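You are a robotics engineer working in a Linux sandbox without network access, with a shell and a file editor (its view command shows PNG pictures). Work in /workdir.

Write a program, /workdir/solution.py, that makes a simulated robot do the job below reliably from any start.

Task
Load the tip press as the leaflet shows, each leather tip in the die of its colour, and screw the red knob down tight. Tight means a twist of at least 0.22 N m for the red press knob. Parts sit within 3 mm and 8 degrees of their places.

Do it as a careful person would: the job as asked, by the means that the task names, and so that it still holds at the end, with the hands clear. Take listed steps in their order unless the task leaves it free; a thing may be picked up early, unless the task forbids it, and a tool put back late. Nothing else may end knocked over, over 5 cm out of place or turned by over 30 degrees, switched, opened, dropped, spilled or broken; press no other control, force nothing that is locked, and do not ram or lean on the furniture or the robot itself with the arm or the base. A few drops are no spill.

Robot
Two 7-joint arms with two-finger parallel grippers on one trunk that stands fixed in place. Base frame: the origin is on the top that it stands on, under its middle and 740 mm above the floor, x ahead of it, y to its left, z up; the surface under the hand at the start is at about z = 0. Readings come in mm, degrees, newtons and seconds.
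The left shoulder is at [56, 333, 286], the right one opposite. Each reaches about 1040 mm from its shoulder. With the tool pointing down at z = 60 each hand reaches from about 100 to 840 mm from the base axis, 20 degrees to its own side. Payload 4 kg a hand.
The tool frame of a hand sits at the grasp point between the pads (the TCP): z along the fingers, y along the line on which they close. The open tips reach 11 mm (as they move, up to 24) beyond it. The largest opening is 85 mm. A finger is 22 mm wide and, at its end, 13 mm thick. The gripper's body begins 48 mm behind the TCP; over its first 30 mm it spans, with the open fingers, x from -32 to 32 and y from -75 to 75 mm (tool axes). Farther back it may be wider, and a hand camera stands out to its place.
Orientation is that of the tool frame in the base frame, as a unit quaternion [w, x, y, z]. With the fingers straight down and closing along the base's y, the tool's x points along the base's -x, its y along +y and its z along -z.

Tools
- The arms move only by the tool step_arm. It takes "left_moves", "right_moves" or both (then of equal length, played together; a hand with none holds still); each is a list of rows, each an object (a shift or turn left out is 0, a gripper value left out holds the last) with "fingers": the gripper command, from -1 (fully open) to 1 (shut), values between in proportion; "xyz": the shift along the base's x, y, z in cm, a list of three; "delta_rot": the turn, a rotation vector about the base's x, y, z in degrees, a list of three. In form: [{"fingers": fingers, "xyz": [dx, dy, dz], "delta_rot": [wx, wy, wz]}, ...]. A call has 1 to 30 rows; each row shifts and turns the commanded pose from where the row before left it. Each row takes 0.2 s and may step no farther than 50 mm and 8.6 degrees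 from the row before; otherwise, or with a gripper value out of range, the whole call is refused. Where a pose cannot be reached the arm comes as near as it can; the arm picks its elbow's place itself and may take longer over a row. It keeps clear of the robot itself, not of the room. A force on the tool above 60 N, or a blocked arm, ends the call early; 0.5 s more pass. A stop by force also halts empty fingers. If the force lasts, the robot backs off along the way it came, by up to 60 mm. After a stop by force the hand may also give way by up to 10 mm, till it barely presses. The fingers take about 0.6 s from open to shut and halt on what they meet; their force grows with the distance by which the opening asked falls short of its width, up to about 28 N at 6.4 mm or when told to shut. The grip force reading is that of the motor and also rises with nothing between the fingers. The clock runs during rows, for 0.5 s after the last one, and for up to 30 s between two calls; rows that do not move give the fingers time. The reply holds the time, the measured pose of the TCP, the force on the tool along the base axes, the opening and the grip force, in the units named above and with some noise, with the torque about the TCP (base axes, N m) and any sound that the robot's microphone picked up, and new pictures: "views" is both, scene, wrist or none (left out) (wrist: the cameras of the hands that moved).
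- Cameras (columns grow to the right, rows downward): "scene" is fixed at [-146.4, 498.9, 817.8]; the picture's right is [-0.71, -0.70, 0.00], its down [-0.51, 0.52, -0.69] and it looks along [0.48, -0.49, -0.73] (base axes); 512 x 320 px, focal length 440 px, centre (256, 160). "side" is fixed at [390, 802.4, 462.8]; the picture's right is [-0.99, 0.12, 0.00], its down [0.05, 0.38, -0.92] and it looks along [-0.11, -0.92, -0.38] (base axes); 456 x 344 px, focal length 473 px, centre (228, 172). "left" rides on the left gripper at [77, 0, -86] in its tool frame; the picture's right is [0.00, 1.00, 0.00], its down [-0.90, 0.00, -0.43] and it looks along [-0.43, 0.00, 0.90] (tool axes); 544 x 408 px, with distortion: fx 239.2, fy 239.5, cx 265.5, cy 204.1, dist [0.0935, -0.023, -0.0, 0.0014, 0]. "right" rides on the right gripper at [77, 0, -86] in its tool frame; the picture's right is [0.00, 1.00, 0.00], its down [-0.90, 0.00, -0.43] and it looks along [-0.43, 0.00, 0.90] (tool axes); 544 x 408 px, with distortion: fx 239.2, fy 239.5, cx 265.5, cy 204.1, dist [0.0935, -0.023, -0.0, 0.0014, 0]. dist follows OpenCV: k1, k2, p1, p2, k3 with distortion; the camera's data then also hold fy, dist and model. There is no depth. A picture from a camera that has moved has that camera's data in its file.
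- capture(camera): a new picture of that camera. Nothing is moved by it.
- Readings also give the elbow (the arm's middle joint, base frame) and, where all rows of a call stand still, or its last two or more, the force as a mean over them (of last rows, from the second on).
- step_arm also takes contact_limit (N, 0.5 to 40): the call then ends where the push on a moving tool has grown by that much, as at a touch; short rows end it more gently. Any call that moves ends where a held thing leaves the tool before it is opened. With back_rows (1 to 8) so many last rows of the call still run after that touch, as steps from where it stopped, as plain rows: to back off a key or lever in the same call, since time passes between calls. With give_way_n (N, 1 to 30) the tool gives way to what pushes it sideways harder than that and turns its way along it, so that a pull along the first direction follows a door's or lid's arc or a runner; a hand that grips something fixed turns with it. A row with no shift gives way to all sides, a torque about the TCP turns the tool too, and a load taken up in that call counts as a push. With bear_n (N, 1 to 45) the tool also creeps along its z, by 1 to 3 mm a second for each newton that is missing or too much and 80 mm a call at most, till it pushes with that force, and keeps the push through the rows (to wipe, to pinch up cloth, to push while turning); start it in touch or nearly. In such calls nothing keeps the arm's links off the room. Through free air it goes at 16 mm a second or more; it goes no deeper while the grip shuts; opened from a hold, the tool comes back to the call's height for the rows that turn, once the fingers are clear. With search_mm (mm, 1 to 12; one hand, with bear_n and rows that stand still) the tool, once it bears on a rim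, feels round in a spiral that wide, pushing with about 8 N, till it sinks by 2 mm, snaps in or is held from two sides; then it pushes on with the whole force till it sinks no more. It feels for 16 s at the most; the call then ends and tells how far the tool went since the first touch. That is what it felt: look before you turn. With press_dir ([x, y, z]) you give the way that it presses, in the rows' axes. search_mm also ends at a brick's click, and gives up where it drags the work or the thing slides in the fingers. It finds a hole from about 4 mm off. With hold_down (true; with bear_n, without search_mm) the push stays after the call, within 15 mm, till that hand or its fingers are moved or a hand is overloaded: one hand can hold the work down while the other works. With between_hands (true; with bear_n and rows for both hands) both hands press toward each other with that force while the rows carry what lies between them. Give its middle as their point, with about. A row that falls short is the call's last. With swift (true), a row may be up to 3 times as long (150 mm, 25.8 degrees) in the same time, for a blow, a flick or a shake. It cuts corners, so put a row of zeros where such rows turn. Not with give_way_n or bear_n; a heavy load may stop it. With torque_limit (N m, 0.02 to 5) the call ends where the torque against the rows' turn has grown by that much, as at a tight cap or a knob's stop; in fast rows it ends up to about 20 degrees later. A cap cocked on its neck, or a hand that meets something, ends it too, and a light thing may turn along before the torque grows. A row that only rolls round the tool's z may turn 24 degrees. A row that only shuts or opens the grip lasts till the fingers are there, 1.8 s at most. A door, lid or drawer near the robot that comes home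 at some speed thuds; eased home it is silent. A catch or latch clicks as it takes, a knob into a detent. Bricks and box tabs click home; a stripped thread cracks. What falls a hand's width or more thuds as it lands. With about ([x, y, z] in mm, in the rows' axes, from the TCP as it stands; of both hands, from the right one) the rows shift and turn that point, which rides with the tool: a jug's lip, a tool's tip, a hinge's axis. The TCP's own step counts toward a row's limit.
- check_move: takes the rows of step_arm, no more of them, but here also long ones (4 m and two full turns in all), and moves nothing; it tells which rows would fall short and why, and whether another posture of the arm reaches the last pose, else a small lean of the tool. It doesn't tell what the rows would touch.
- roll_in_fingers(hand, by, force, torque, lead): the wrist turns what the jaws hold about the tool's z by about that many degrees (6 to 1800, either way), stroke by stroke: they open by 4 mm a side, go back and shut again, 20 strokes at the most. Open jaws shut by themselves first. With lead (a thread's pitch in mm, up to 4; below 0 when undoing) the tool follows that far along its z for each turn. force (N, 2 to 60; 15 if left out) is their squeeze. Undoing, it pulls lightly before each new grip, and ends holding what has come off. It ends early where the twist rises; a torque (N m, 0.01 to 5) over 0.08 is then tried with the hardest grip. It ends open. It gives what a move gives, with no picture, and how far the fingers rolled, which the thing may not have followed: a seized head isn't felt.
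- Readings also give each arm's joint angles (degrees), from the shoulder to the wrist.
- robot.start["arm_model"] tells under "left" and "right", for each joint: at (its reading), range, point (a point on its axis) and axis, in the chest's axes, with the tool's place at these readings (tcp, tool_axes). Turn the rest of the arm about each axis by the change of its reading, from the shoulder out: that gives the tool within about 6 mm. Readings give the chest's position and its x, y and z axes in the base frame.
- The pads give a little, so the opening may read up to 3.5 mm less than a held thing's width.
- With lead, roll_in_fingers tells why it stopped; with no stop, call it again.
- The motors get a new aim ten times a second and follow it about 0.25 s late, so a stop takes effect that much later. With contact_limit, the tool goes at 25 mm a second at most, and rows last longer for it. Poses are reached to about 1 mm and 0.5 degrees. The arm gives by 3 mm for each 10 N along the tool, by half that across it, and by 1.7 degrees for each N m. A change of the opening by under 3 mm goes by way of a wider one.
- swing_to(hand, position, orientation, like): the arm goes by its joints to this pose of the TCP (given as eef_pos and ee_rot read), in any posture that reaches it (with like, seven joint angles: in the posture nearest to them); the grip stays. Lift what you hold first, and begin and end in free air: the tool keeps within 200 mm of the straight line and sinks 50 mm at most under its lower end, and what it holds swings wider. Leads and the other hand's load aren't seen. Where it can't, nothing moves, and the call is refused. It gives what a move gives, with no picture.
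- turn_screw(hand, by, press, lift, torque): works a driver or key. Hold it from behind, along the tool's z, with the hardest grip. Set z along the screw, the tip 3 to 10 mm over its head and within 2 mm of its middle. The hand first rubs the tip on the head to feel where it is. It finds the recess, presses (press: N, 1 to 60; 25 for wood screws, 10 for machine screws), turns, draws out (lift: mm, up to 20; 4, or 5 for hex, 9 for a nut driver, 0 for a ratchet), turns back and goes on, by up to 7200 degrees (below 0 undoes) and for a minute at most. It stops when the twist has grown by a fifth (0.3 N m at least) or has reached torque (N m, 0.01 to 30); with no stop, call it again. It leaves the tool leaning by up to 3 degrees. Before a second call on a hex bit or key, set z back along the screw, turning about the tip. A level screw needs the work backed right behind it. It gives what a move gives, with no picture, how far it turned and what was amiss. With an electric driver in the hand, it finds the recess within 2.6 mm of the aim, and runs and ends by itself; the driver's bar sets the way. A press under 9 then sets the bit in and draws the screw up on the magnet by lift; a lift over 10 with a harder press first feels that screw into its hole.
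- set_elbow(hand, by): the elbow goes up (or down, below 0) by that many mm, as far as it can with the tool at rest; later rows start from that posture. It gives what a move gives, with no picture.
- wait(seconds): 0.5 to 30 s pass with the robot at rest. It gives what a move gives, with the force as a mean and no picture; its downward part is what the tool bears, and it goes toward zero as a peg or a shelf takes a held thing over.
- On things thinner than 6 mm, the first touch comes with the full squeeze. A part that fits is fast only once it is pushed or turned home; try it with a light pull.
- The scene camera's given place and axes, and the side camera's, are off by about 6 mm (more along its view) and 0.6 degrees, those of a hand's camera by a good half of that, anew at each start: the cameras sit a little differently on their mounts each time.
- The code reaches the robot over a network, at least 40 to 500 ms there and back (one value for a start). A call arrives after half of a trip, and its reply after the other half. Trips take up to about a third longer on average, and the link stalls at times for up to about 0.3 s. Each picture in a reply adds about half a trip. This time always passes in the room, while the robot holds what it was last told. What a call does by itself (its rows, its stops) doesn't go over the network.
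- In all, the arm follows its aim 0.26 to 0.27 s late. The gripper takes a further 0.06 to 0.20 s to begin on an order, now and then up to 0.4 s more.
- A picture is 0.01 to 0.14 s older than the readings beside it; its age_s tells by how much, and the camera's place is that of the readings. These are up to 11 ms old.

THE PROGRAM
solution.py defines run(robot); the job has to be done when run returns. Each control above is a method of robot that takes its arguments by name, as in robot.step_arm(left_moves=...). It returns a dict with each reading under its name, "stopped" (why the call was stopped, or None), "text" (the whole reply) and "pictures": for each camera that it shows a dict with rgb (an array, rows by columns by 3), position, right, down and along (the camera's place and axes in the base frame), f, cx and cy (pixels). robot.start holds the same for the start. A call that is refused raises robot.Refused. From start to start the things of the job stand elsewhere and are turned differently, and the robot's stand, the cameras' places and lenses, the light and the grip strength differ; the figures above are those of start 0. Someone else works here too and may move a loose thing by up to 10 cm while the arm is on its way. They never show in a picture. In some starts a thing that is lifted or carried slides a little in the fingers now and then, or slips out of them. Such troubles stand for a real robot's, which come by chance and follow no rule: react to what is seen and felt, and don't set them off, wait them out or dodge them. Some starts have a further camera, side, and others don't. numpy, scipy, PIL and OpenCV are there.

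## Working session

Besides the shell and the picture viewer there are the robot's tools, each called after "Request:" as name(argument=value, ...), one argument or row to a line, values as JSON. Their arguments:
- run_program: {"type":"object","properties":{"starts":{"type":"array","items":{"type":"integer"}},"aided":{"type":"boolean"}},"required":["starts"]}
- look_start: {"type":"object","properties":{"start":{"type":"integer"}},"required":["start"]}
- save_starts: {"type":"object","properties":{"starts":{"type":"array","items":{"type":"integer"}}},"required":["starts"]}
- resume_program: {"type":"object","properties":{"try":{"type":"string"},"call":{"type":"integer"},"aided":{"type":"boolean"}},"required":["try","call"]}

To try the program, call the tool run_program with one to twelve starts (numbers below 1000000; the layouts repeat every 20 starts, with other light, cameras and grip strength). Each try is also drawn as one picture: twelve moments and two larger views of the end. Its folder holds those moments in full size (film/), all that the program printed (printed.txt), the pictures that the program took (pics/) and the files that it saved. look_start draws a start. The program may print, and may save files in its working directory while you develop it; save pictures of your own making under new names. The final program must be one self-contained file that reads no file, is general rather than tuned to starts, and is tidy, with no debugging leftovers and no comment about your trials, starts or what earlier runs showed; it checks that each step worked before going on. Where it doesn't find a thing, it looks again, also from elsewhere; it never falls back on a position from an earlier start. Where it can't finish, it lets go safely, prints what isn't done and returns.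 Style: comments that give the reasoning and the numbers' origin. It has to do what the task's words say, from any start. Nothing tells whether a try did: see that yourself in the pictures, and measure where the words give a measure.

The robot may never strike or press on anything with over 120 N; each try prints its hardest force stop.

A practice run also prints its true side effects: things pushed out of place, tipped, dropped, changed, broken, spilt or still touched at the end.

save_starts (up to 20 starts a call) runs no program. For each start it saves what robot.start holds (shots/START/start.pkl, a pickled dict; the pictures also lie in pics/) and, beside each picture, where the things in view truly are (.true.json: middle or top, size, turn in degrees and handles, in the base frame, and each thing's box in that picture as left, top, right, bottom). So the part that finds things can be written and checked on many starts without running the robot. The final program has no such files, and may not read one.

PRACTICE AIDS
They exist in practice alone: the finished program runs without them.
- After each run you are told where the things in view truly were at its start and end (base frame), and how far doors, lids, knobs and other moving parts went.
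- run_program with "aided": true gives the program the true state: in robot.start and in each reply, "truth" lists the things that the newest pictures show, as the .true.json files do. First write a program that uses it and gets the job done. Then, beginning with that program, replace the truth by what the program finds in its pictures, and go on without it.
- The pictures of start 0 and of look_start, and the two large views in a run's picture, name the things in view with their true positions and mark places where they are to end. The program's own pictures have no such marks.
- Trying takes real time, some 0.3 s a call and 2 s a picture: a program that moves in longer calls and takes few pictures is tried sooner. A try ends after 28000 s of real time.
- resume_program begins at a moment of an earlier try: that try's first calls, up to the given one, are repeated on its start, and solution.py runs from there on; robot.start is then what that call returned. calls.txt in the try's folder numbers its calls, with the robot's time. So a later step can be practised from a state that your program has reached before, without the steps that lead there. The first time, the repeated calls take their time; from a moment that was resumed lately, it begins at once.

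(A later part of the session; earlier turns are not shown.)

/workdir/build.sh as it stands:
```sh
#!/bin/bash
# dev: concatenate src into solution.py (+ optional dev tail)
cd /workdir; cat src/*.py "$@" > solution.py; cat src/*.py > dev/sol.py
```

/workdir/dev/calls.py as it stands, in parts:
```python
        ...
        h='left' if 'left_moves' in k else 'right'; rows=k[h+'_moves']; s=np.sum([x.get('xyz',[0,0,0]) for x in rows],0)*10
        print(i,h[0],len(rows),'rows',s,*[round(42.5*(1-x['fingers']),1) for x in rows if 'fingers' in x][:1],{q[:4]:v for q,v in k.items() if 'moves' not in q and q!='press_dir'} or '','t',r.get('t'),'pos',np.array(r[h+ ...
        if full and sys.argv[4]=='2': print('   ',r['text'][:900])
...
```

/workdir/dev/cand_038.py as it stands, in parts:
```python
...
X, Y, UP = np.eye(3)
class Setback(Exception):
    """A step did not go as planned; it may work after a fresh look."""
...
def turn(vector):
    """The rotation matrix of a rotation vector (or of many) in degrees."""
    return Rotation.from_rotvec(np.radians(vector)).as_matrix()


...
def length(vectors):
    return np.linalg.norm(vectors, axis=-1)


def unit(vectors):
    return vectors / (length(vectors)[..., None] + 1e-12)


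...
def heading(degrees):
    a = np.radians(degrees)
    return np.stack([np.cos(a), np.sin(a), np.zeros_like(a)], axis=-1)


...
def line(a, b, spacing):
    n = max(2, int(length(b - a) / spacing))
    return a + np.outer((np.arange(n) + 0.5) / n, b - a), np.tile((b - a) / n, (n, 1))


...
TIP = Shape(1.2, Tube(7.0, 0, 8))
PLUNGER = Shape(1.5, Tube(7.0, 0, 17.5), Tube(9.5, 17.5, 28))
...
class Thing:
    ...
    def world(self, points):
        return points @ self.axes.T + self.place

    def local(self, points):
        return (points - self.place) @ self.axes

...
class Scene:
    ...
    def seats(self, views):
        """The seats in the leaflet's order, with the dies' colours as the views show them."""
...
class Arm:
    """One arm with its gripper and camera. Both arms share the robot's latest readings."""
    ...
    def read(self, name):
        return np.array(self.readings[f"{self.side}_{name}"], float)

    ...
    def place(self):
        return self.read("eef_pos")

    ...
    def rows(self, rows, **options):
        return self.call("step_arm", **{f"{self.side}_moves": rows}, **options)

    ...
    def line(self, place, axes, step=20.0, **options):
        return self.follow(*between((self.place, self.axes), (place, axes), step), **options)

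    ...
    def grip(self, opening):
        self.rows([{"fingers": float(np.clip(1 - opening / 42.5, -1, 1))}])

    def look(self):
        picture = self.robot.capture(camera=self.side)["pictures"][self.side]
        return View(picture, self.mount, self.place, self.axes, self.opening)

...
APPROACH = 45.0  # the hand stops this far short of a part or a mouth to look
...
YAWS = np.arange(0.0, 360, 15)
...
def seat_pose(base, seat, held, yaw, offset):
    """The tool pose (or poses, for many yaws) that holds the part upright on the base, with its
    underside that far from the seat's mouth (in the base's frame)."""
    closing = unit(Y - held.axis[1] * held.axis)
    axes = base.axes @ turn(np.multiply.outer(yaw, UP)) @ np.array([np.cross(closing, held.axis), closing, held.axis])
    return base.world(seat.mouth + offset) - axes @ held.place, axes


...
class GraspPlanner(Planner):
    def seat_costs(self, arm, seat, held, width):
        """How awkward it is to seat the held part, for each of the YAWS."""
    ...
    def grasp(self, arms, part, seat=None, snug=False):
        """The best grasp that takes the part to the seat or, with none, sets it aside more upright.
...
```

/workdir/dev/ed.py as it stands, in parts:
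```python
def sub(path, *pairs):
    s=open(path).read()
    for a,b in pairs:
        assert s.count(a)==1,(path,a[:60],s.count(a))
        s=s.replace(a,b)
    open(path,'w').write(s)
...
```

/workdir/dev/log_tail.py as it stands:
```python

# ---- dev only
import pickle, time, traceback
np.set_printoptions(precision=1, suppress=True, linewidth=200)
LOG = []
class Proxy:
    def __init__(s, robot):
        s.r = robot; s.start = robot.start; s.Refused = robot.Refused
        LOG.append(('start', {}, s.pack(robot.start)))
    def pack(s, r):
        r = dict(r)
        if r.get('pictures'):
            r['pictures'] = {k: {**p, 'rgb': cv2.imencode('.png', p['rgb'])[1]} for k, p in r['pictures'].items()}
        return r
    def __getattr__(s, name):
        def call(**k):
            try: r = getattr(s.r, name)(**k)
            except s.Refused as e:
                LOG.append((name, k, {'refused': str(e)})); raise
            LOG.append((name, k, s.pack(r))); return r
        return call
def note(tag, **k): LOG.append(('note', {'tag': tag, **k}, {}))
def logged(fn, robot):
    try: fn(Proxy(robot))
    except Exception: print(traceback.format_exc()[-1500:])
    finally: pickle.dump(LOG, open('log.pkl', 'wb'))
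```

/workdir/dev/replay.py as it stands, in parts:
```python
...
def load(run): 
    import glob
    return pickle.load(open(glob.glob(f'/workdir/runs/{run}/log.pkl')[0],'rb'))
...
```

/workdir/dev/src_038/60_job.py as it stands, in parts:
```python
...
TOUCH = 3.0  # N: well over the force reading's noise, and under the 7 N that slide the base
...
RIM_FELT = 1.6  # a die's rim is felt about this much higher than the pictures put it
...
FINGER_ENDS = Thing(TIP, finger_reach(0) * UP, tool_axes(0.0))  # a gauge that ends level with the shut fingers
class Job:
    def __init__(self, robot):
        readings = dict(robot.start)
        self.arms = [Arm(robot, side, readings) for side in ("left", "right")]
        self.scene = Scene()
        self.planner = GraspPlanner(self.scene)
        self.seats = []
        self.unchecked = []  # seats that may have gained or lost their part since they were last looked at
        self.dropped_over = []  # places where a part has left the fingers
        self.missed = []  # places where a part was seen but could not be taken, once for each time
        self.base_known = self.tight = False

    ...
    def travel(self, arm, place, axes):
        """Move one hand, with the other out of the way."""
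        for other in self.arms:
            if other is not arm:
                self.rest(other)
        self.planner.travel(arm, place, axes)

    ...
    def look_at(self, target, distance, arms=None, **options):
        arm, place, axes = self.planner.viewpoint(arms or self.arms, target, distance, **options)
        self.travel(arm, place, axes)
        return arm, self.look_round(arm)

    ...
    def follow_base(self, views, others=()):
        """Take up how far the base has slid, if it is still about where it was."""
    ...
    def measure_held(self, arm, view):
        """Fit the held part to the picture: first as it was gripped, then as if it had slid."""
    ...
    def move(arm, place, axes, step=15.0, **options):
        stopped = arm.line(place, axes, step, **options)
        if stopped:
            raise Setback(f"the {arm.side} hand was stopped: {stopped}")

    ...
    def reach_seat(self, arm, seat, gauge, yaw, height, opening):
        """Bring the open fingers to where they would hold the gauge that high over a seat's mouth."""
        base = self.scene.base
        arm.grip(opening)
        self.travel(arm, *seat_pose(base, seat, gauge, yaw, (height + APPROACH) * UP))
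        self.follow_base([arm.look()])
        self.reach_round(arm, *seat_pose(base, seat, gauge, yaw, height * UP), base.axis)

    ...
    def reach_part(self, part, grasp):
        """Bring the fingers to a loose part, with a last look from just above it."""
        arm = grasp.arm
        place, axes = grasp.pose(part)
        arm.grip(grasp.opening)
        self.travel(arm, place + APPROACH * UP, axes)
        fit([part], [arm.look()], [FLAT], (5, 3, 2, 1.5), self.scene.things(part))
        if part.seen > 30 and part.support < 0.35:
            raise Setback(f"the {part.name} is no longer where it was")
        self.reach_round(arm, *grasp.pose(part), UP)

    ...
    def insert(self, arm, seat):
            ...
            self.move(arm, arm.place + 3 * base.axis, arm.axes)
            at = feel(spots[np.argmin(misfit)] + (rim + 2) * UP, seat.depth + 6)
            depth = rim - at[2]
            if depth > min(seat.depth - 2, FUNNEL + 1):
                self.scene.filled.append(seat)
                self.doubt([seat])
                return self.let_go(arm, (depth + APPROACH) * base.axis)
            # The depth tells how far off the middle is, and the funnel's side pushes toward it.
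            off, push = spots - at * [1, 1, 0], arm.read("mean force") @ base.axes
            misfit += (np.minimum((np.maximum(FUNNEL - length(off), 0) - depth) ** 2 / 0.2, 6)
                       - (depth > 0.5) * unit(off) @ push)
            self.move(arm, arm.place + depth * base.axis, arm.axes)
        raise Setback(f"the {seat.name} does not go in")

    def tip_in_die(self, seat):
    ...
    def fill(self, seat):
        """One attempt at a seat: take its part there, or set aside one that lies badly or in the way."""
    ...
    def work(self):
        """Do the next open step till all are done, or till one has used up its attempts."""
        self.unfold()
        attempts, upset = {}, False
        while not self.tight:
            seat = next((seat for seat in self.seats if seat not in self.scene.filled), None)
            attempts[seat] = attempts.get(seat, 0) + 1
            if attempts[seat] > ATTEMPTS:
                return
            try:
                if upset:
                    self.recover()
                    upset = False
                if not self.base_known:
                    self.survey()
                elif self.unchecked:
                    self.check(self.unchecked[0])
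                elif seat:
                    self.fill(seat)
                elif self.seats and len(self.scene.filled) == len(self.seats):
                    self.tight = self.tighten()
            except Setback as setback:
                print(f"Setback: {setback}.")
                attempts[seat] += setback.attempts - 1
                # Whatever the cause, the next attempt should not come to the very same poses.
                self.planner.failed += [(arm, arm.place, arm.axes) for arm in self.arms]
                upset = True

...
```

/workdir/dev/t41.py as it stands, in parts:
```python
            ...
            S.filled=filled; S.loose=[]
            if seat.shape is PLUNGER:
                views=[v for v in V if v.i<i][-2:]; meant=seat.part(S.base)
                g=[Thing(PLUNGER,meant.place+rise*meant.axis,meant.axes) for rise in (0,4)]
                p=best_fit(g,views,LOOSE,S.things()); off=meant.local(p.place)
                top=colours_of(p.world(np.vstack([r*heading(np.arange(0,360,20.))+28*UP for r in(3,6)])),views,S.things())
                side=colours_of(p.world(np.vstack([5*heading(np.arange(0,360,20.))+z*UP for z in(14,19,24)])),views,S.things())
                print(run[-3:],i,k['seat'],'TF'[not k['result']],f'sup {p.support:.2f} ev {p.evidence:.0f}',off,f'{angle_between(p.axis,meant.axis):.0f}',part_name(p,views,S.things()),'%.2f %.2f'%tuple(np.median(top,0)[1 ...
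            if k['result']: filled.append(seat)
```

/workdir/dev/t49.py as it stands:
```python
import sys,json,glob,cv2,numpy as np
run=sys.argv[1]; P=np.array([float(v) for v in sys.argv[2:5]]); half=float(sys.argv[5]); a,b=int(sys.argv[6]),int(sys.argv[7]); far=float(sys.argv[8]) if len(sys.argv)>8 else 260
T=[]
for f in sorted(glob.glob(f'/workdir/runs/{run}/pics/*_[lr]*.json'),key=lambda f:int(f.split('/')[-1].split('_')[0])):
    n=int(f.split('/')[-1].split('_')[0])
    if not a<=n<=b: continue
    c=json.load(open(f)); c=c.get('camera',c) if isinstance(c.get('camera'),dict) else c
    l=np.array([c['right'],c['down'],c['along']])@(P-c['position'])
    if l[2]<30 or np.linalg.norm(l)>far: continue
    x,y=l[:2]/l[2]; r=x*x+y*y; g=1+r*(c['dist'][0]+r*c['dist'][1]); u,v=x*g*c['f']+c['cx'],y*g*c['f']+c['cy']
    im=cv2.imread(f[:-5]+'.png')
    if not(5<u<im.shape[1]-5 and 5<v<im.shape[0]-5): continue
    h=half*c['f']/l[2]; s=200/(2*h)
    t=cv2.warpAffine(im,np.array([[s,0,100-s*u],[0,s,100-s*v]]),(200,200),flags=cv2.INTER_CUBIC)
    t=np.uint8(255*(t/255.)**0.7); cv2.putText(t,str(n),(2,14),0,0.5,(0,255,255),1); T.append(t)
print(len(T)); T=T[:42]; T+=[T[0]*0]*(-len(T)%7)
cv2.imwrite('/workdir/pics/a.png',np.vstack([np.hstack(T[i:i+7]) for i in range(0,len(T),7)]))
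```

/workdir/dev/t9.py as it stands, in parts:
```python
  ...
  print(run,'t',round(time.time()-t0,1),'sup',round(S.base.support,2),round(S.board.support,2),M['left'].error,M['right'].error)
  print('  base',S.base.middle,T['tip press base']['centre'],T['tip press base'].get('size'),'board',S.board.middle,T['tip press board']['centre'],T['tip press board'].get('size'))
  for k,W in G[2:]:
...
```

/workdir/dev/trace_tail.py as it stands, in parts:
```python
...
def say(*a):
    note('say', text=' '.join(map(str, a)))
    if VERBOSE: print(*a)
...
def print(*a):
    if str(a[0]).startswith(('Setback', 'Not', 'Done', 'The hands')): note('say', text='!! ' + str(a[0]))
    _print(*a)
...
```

View /workdir/pics/a.png

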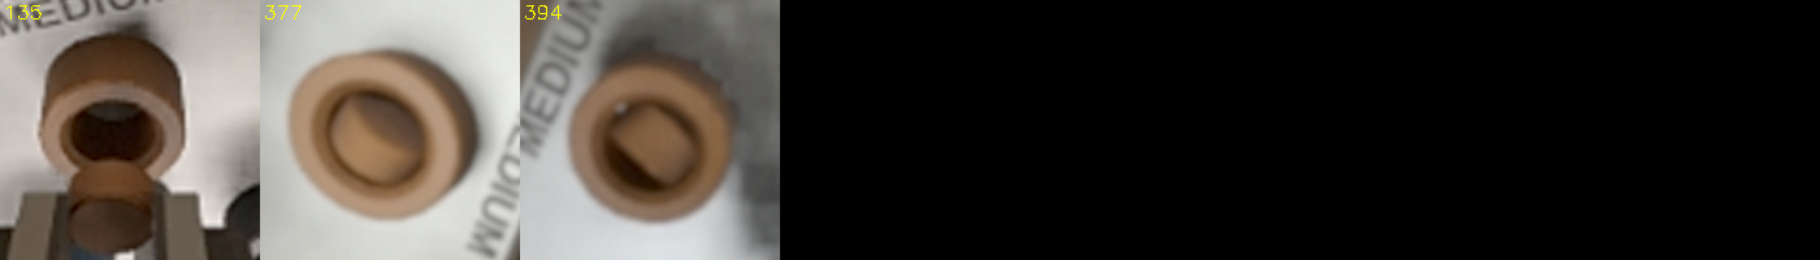

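```bash
cd /workdir && python3 - <<'E'
import json,glob
f=sorted(glob.glob('shots/6/pics/*.true.json'))[0]; d=json.load(open(f)); d=d if isinstance(d,list) else d.get('things',d)
print([t for t in d if 'tip' in str(t.get('name')) and 'leather' in str(t.get('name'))][:3])
E
PYTHONPATH=$PYTHONPATH:dev python3 - <<'E'
from ed import *
sub('src/60_job.py',
("""        self.missed = []  #""",
"""        self.blocked = []  # dies that a plunger did not go into and that have not been seen to since
        self.strokes = itertools.cycle((0, 60, -60))  # directions across a blocked die, from straight outward
        self.missed = []  #"""),
("""        raise Setback(f"the {seat.name} does not go in")
""",
"""        if seat.shape is PLUNGER:
            self.blocked.append(seat)
        raise Setback(f"the {seat.name} does not go in")

    def topple(self, seat):
        \"\"\"Tip over what may stand on edge in a die, level with the rim and so too low to be gripped.

        The shut fingers draw across its top. That only spins it if they go along its faces, so each
        stroke takes another direction.\"\"\"
        base = self.scene.base
        way = turn(next(self.strokes) * UP) @ unit(seat.mouth * [1, 1, 0]) * 12
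        costs = np.array([sum(self.planner.costs(arm, *seat_pose(base, seat, FINGER_ENDS, YAWS, offset + UP),
                                                 0, 1.0, APPROACH * base.axis) for offset in (0 * way, way))
                          for arm in self.arms])
        if not np.isfinite(costs.min()):
            raise Setback("no finger can get at the blocked die")
        which, best = np.unravel_index(np.argmin(costs), costs.shape)
        self.reach_seat(self.arms[which], seat, FINGER_ENDS, YAWS[best], RIM_FELT + 3, 0)
        self.stroke(self.arms[which], base.axes @ way, base.axis)

    def stroke(self, arm, way, upward):
        \"\"\"Bear lightly on what is under the fingers, draw them that way, and lift them off.\"\"\"
        arm.rows([{"xyz": [0, 0, 0]}] * 8 + [{"xyz": (way / 10 / 20).tolist()}] * 20,
                 bear_n=TOUCH, press_dir=(-upward).tolist())
        self.move(arm, arm.place + APPROACH * upward, arm.axes, 10)
"""),
("""        arm = grasp.arm
        arm.rows([{"xyz": [0, 0, 0]}] * 8 + [{"xyz": (way / 10 / 20).tolist()}] * 20,
                 bear_n=TOUCH, press_dir=[0, 0, -1])
        self.move(arm, arm.place + APPROACH * UP, arm.axes, 10)
""","""        self.stroke(grasp.arm, way, UP)
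"""),
("""                elif seat:
                    self.fill(seat)
""","""                elif self.blocked:
                    self.topple(self.blocked.pop())
                elif seat:
                    self.fill(seat)
"""))
E
cat > dev/edge_tail.py <<'E'

# ---- dev: jam tips on edge in their dies, then try to topple them
import random
_ins2 = Job.insert
def state(J, seat, tag):
    b = J.scene.base
    arm, v = J.look_at(b.world(seat.mouth), 190, leans=(27, 15), but=b)
    T = arm.robot.capture(camera=arm.side).get('truth') or []
    t = [t for t in T if seat.name.split()[0] + ' leather' in t['name']]
    tb = [x for x in T if x['name'] == 'tip press base']
    at = b.local(np.array(t[0]['middle'], float)) if t else None
    say('STATE', tag, seat.name, at, {k: x for k, x in t[0].items() if k not in ('name', 'box', 'middle')} if t else '', 'base', tb[0]['middle'] if tb else '')
    return at
def ins2(J, arm, seat):
    if seat.shape is not TIP: return _ins2(J, arm, seat)
    k = J.seats.index(seat); base = J.scene.base; rng = random.Random(int(base.place[0] * 1000) + k)
    off = rng.uniform(4.5, 6) * heading(rng.uniform(0, 360)) + 5 * UP
    yaw = YAWS[np.argmin(J.planner.seat_costs(arm, seat, arm.held, arm.held_width))]
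    J.travel(arm, *seat_pose(base, seat, arm.held, yaw, off + 25 * UP))
    v = arm.look(); J.follow_base([v], [J.measure_held(arm, v)])
    arm.line(*seat_pose(base, seat, arm.held, yaw, off), 4, contact_limit=3)
    arm.grip(arm.opening + 9); arm.held = None; arm.line(arm.place + 45 * UP, arm.axes); arm.line(arm.place + 10 * UP, arm.axes)
    at = state(J, seat, 'dropped')
    if at is not None and length((at - seat.mouth)[:2]) > 9: raise Setback('fell beside')
    costs = np.array([J.planner.costs(a, *seat_pose(base, seat, FINGER_ENDS, YAWS, UP), 0, 1.0, APPROACH * base.axis) for a in J.arms])
    w, i = np.unravel_index(np.argmin(costs), costs.shape); a = J.arms[w]
    J.reach_seat(a, seat, FINGER_ENDS, YAWS[i], 12, 0)
    for f in (4, 12):
        a.rows([{"xyz": [0, 0, 0]}] * 12, bear_n=f, press_dir=(-base.axis).tolist())
        say('  pressed', f, 'finger end over rim', base.local(a.place + a.axes @ FINGER_ENDS.place) - seat.mouth, a.read('mean force'))
    a.line(a.place + 45 * base.axis, a.axes)
    at = state(J, seat, 'pressed')
    for _ in range(3):
        if at is None or at[2] < 21.5: break
        J.topple(seat); at = state(J, seat, 'stroked')
    J.scene.filled.append(seat)
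Job.insert = ins2
_stroke = Job.stroke
def stroke2(J, arm, way, up):
    b = J.scene.base; rows = Arm.rows
    def r2(a, r, **o):
        x = rows(a, r, **o)
        if 'bear_n' in o: say('  stroke', way @ b.axes, 'end z', round(b.local(a.place + a.axes @ FINGER_ENDS.place)[2], 1), 'F', a.read('ft_force'), x)
        return x
    Arm.rows = r2
    try: _stroke(J, arm, way, up)
    finally: Arm.rows = rows
Job.stroke = stroke2
_fill = Job.fill
def fill2(J, seat):
    if seat.shape is not TIP: raise SystemExit
    return _fill(J, seat)
Job.fill = fill2
_run2 = run
def run(robot):
    try: _run2(robot)
    except SystemExit: print('experiment over')
E
./build.sh dev/log_tail.py dev/trace_tail.py dev/edge_tail.py
```

```text
[{'name': 'blue leather tip', 'centre': [346.0, 89.0, 13.0], 'size': [14.0, 14.0, 8.0], 'yaw': 12.0, 'tilt': 0, 'foot_top_z': [9.0, 17.0]}, {'name': 'brown leather tip', 'centre': [314.0, 250.0, 7.0], 'size': [14.0, 14.0, 8.0], 'yaw': 3.0, 'tilt': 90, 'foot_top_z': [-1.0, 15.0], 'box': [-14, 57, 5, 71]}, {'name': 'black leather tip', 'centre': [123.0, -26.0, 4.0], 'size': [14.0, 14.0, 8.0], 'yaw': 41.0, 'tilt': 0, 'foot_top_z': [0.0, 8.0]}]
```

```bash
cd /workdir && sed -i "s/t\[0\]\['middle'\]/t[0]['centre']/; s/tb\[0\]\['middle'\]/tb[0]['centre']/; s/('name', 'box', 'middle')/('name', 'box', 'size', 'foot_top_z')/" dev/edge_tail.py && sed -i "s/if at is None or at\[2\] < 21.5: break/if at is not None and at[2] < 21.5: break/" dev/edge_tail.py && ./build.sh dev/log_tail.py dev/trace_tail.py dev/edge_tail.py && python3 -c "import ast;ast.parse(open('solution.py').read())"; uptime
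```

```text
 08:09:15 up 10:13,  0 users,  load average: 0.02, 0.06, 0.16
```

Request:
run_program(
  starts=[265,260],
  aided=true,
)

```text
start 265: the program ran to its end; ended at 5159 s after 2463 calls; force stops 0; side effects: none; picture: runs/039_start265/film.png
truly, at the start (base frame, mm): tip press base middle [178.0, 190.0, 47.0], turned -87.0 degrees; blue leather tip middle [276.0, 178.0, 4.0], turned -100.0 degrees; brass plunger middle [213.0, 2.0, 23.0], turned -79.0 degrees; brown leather tip middle [194.0, -163.0, 13.0], turned -66.0 degrees; brass plunger middle [54.0, -89.0, 14.0], turned 169.0 degrees; black leather tip middle [299.0, 114.0, 13.0], turned -22.0 degrees; brass plunger middle [209.0, -112.0, 23.0], turned -79.0 degrees; pressure plate middle [81.0, -224.0, 10.0], turned -103.0 degrees; red press knob middle [75.0, 99.0, 11.0], turned 122.0 degrees; tip press leaflet middle [469.0, -33.0, 133.0], turned -92.0 degrees; tip press board middle [230.0, -73.0, 5.0], turned -93.0 degrees
truly, at the end (base frame, mm): tip press base middle [179.0, 191.0, 47.0], turned -87.0 degrees; blue leather tip middle [164.0, 213.0, 23.0], turned -164.0 degrees; brass plunger middle [213.0, 2.0, 23.0], turned -79.0 degrees; brown leather tip middle [207.0, 192.0, 28.0], turned -73.0 degrees; brass plunger middle [54.0, -89.0, 14.0], turned 169.0 degrees; black leather tip middle [166.0, 165.0, 32.0], turned -65.0 degrees; brass plunger middle [209.0, -112.0, 23.0], turned -79.0 degrees; pressure plate middle [81.0, -224.0, 10.0], turned -103.0 degrees; red press knob middle [75.0, 99.0, 11.0], turned 122.0 degrees; tip press board middle [230.0, -73.0, 5.0], turned -93.0 degrees; tip press leaflet middle [469.0, -33.0, 133.0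], turned -92.0 degrees
did not get to [163. 219. 112.]: no way there is free.
set aside blue tip [270.3  31.4  15.5] lean 0 tilt 90
set aside blue tip [270.   30.2  15.6] lean 45.0 tilt 135
STATE dropped blue tip [-24.2 -13.9  31.3] {'centre': [163.0, 213.0, 33.0], 'yaw': -106.0, 'tilt': 109} base [178.0, 191.0, 47.0]
Setback: the left hand did not get to [163. 219. 112.]: no way there is free.
set aside blue tip [270.8  29.2  14.7] lean 0 tilt 90
set aside blue tip [270.8  29.3  16.8] lean 45.0 tilt 135
STATE dropped blue tip [-24.6 -13.7  21.2] {'centre': [163.0, 213.0, 23.0], 'yaw': -164.0, 'tilt': 4} base [178.0, 191.0, 47.0]
  pressed 4 finger end over rim [-0.3 -0.   2. ] [-0.4  0.   2.2]
  pressed 12 finger end over rim [-0.3  0.   1.9] [-1.4 -2.6 11.6]
STATE pressed blue tip [-24.9 -13.7  21.3] {'centre': [163.0, 213.0, 23.0], 'yaw': -164.0, 'tilt': 4} base [178.0, 191.0, 47.0]
STATE dropped black tip [ 25.  -13.5  31. ] {'centre': [166.0, 165.0, 36.0], 'yaw': -12.0, 'tilt': 75} base [178.0, 191.0, 47.0]
Setback: the left hand did not get to [166. 171. 115.]: no way there is free.
Setback: the right hand was stopped: stopped in row 4 (right hand): the held thing left the tool; the commanded pose is now the measured one.
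Setback: the right hand was stopped: stopped in row 4 (right hand): the held thing left the tool; the commanded pose is now the measured one.
set aside black tip [269.4  60.6  16.9] lean 0 tilt 90
set aside black tip [269.1  60.5  15.8] lean 45.0 tilt 135
STATE dropped black tip [ 25.3 -13.9  31.9] {'centre': [166.0, 165.0, 37.0], 'yaw': 158.0, 'tilt': 84} base [178.0, 191.0, 47.0]
Setback: the left hand did not get to [166. 171. 115.]: no way there is free.
Setback: the right hand was stopped: stopped in row 3 (right hand): the held thing left the tool; the commanded pose is now the measured one.
set aside black tip [270.4  59.9  17.2] lean 0 tilt 90
set aside black tip [270.   60.   16.8] lean 45.0 tilt 135
STATE dropped black tip [ 24.4 -13.8  32.1] {'centre': [166.0, 166.0, 37.0], 'yaw': -55.0, 'tilt': 63} base [178.0, 191.0, 47.0]
Setback: the left hand did not get to [166. 171. 115.]: no way there is free.
Setback: the right hand was stopped: stopped in row 3 (right hand): the held thing left the tool; the commanded pose is now the measured one.
Setback: the right hand was stopped: stopped in row 1 (right hand): the held thing left the tool; the commanded pose is now the measured one.
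Setback: the black tip has fallen into its seat.
experiment over

start 260: the program ran to its end; ended at 1280 s after 603 calls; force stops 0; side effects: none; picture: runs/039_start260/film.png
truly, at the start (base frame, mm): tip press base middle [308.0, -32.0, 52.0], turned -93.0 degrees; blue leather tip middle [385.0, -78.0, 13.0], turned 60.0 degrees; brass plunger middle [406.0, 209.0, 14.0], turned 76.0 degrees; brown leather tip middle [256.0, 237.0, 4.0], turned 10.0 degrees; brass plunger middle [313.0, 223.0, 14.0], turned 146.0 degrees; black leather tip middle [222.0, -3.0, 13.0], turned 27.0 degrees; brass plunger middle [149.0, 96.0, 14.0], turned 22.0 degrees; pressure plate middle [338.0, -271.0, 15.0], turned 108.0 degrees; red press knob middle [245.0, -203.0, 20.0], turned -36.0 degrees; tip press leaflet middle [582.0, 73.0, 133.0], turned -90.0 degrees; tip press board middle [313.0, -33.0, 5.0], turned -93.0 degrees
truly, at the end (base frame, mm): tip press base middle [308.0, -32.0, 52.0], turned -93.0 degrees; blue leather tip middle [295.0, -7.0, 32.0], turned 105.0 degrees; brass plunger middle [406.0, 209.0, 14.0], turned 76.0 degrees; brown leather tip middle [336.0, -34.0, 32.0], turned -108.0 degrees; brass plunger middle [313.0, 223.0, 14.0], turned 146.0 degrees; black leather tip middle [293.0, -56.0, 36.0], turned 29.0 degrees; brass plunger middle [149.0, 96.0, 14.0], turned 22.0 degrees; pressure plate middle [338.0, -271.0, 15.0], turned 108.0 degrees; red press knob middle [244.0, -203.0, 20.0], turned -36.0 degrees; tip press board middle [313.0, -33.0, 5.0], turned -93.0 degrees; tip press leaflet middle [582.0, 73.0, 133.0], turned -90.0 degrees
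STATE dropped brown tip [ 0.  28.1 29.7] {'centre': [336.0, -34.0, 38.0], 'yaw': -112.0, 'tilt': 88} base [308.0, -32.0, 52.0]
Setback: the left hand was stopped: stopped in row 5 (left hand): the force on the tool changed by as much as was asked; the commanded pose now lies on the row's line, as far along as the tool got.
Setback: the brown tip has fallen into its seat.
STATE dropped blue tip [-24.4 -15.   30.6] {'centre': [295.0, -8.0, 38.0], 'yaw': 79.0, 'tilt': 81} base [308.0, -32.0, 52.0]
  pressed 4 finger end over rim [-0.2 -0.5  3.8] [-0.4 -0.2  2.1]
  pressed 12 finger end over rim [-0.2 -0.5  2.1] [-1.4  1.8 10.9]
STATE pressed blue tip [-24.5 -13.3  24.6] {'centre': [296.0, -8.0, 32.0], 'yaw': 107.0, 'tilt': 91} base [308.0, -32.0, 52.0]
Setback: no finger can get at the blocked die.
Setback: the blue tip has fallen into its seat.
STATE dropped black tip [ 25.1 -14.3  31.6] {'centre': [293.0, -56.0, 39.0], 'yaw': 29.0, 'tilt': 66} base [308.0, -32.0, 52.0]
  pressed 4 finger end over rim [2.2 1.6 8.6] [-0.3 -0.5  3.1]
  pressed 12 finger end over rim [3.5 3.1 6.2] [ 0.1  0.4 10.7]
STATE pressed black tip [ 24.2 -13.8  29.7] {'centre': [293.0, -56.0, 37.0], 'yaw': 28.0, 'tilt': 38} base [308.0, -32.0, 52.0]
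Setback: no finger can get at the blocked die.
Setback: the black tip has fallen into its seat.
experiment over
```

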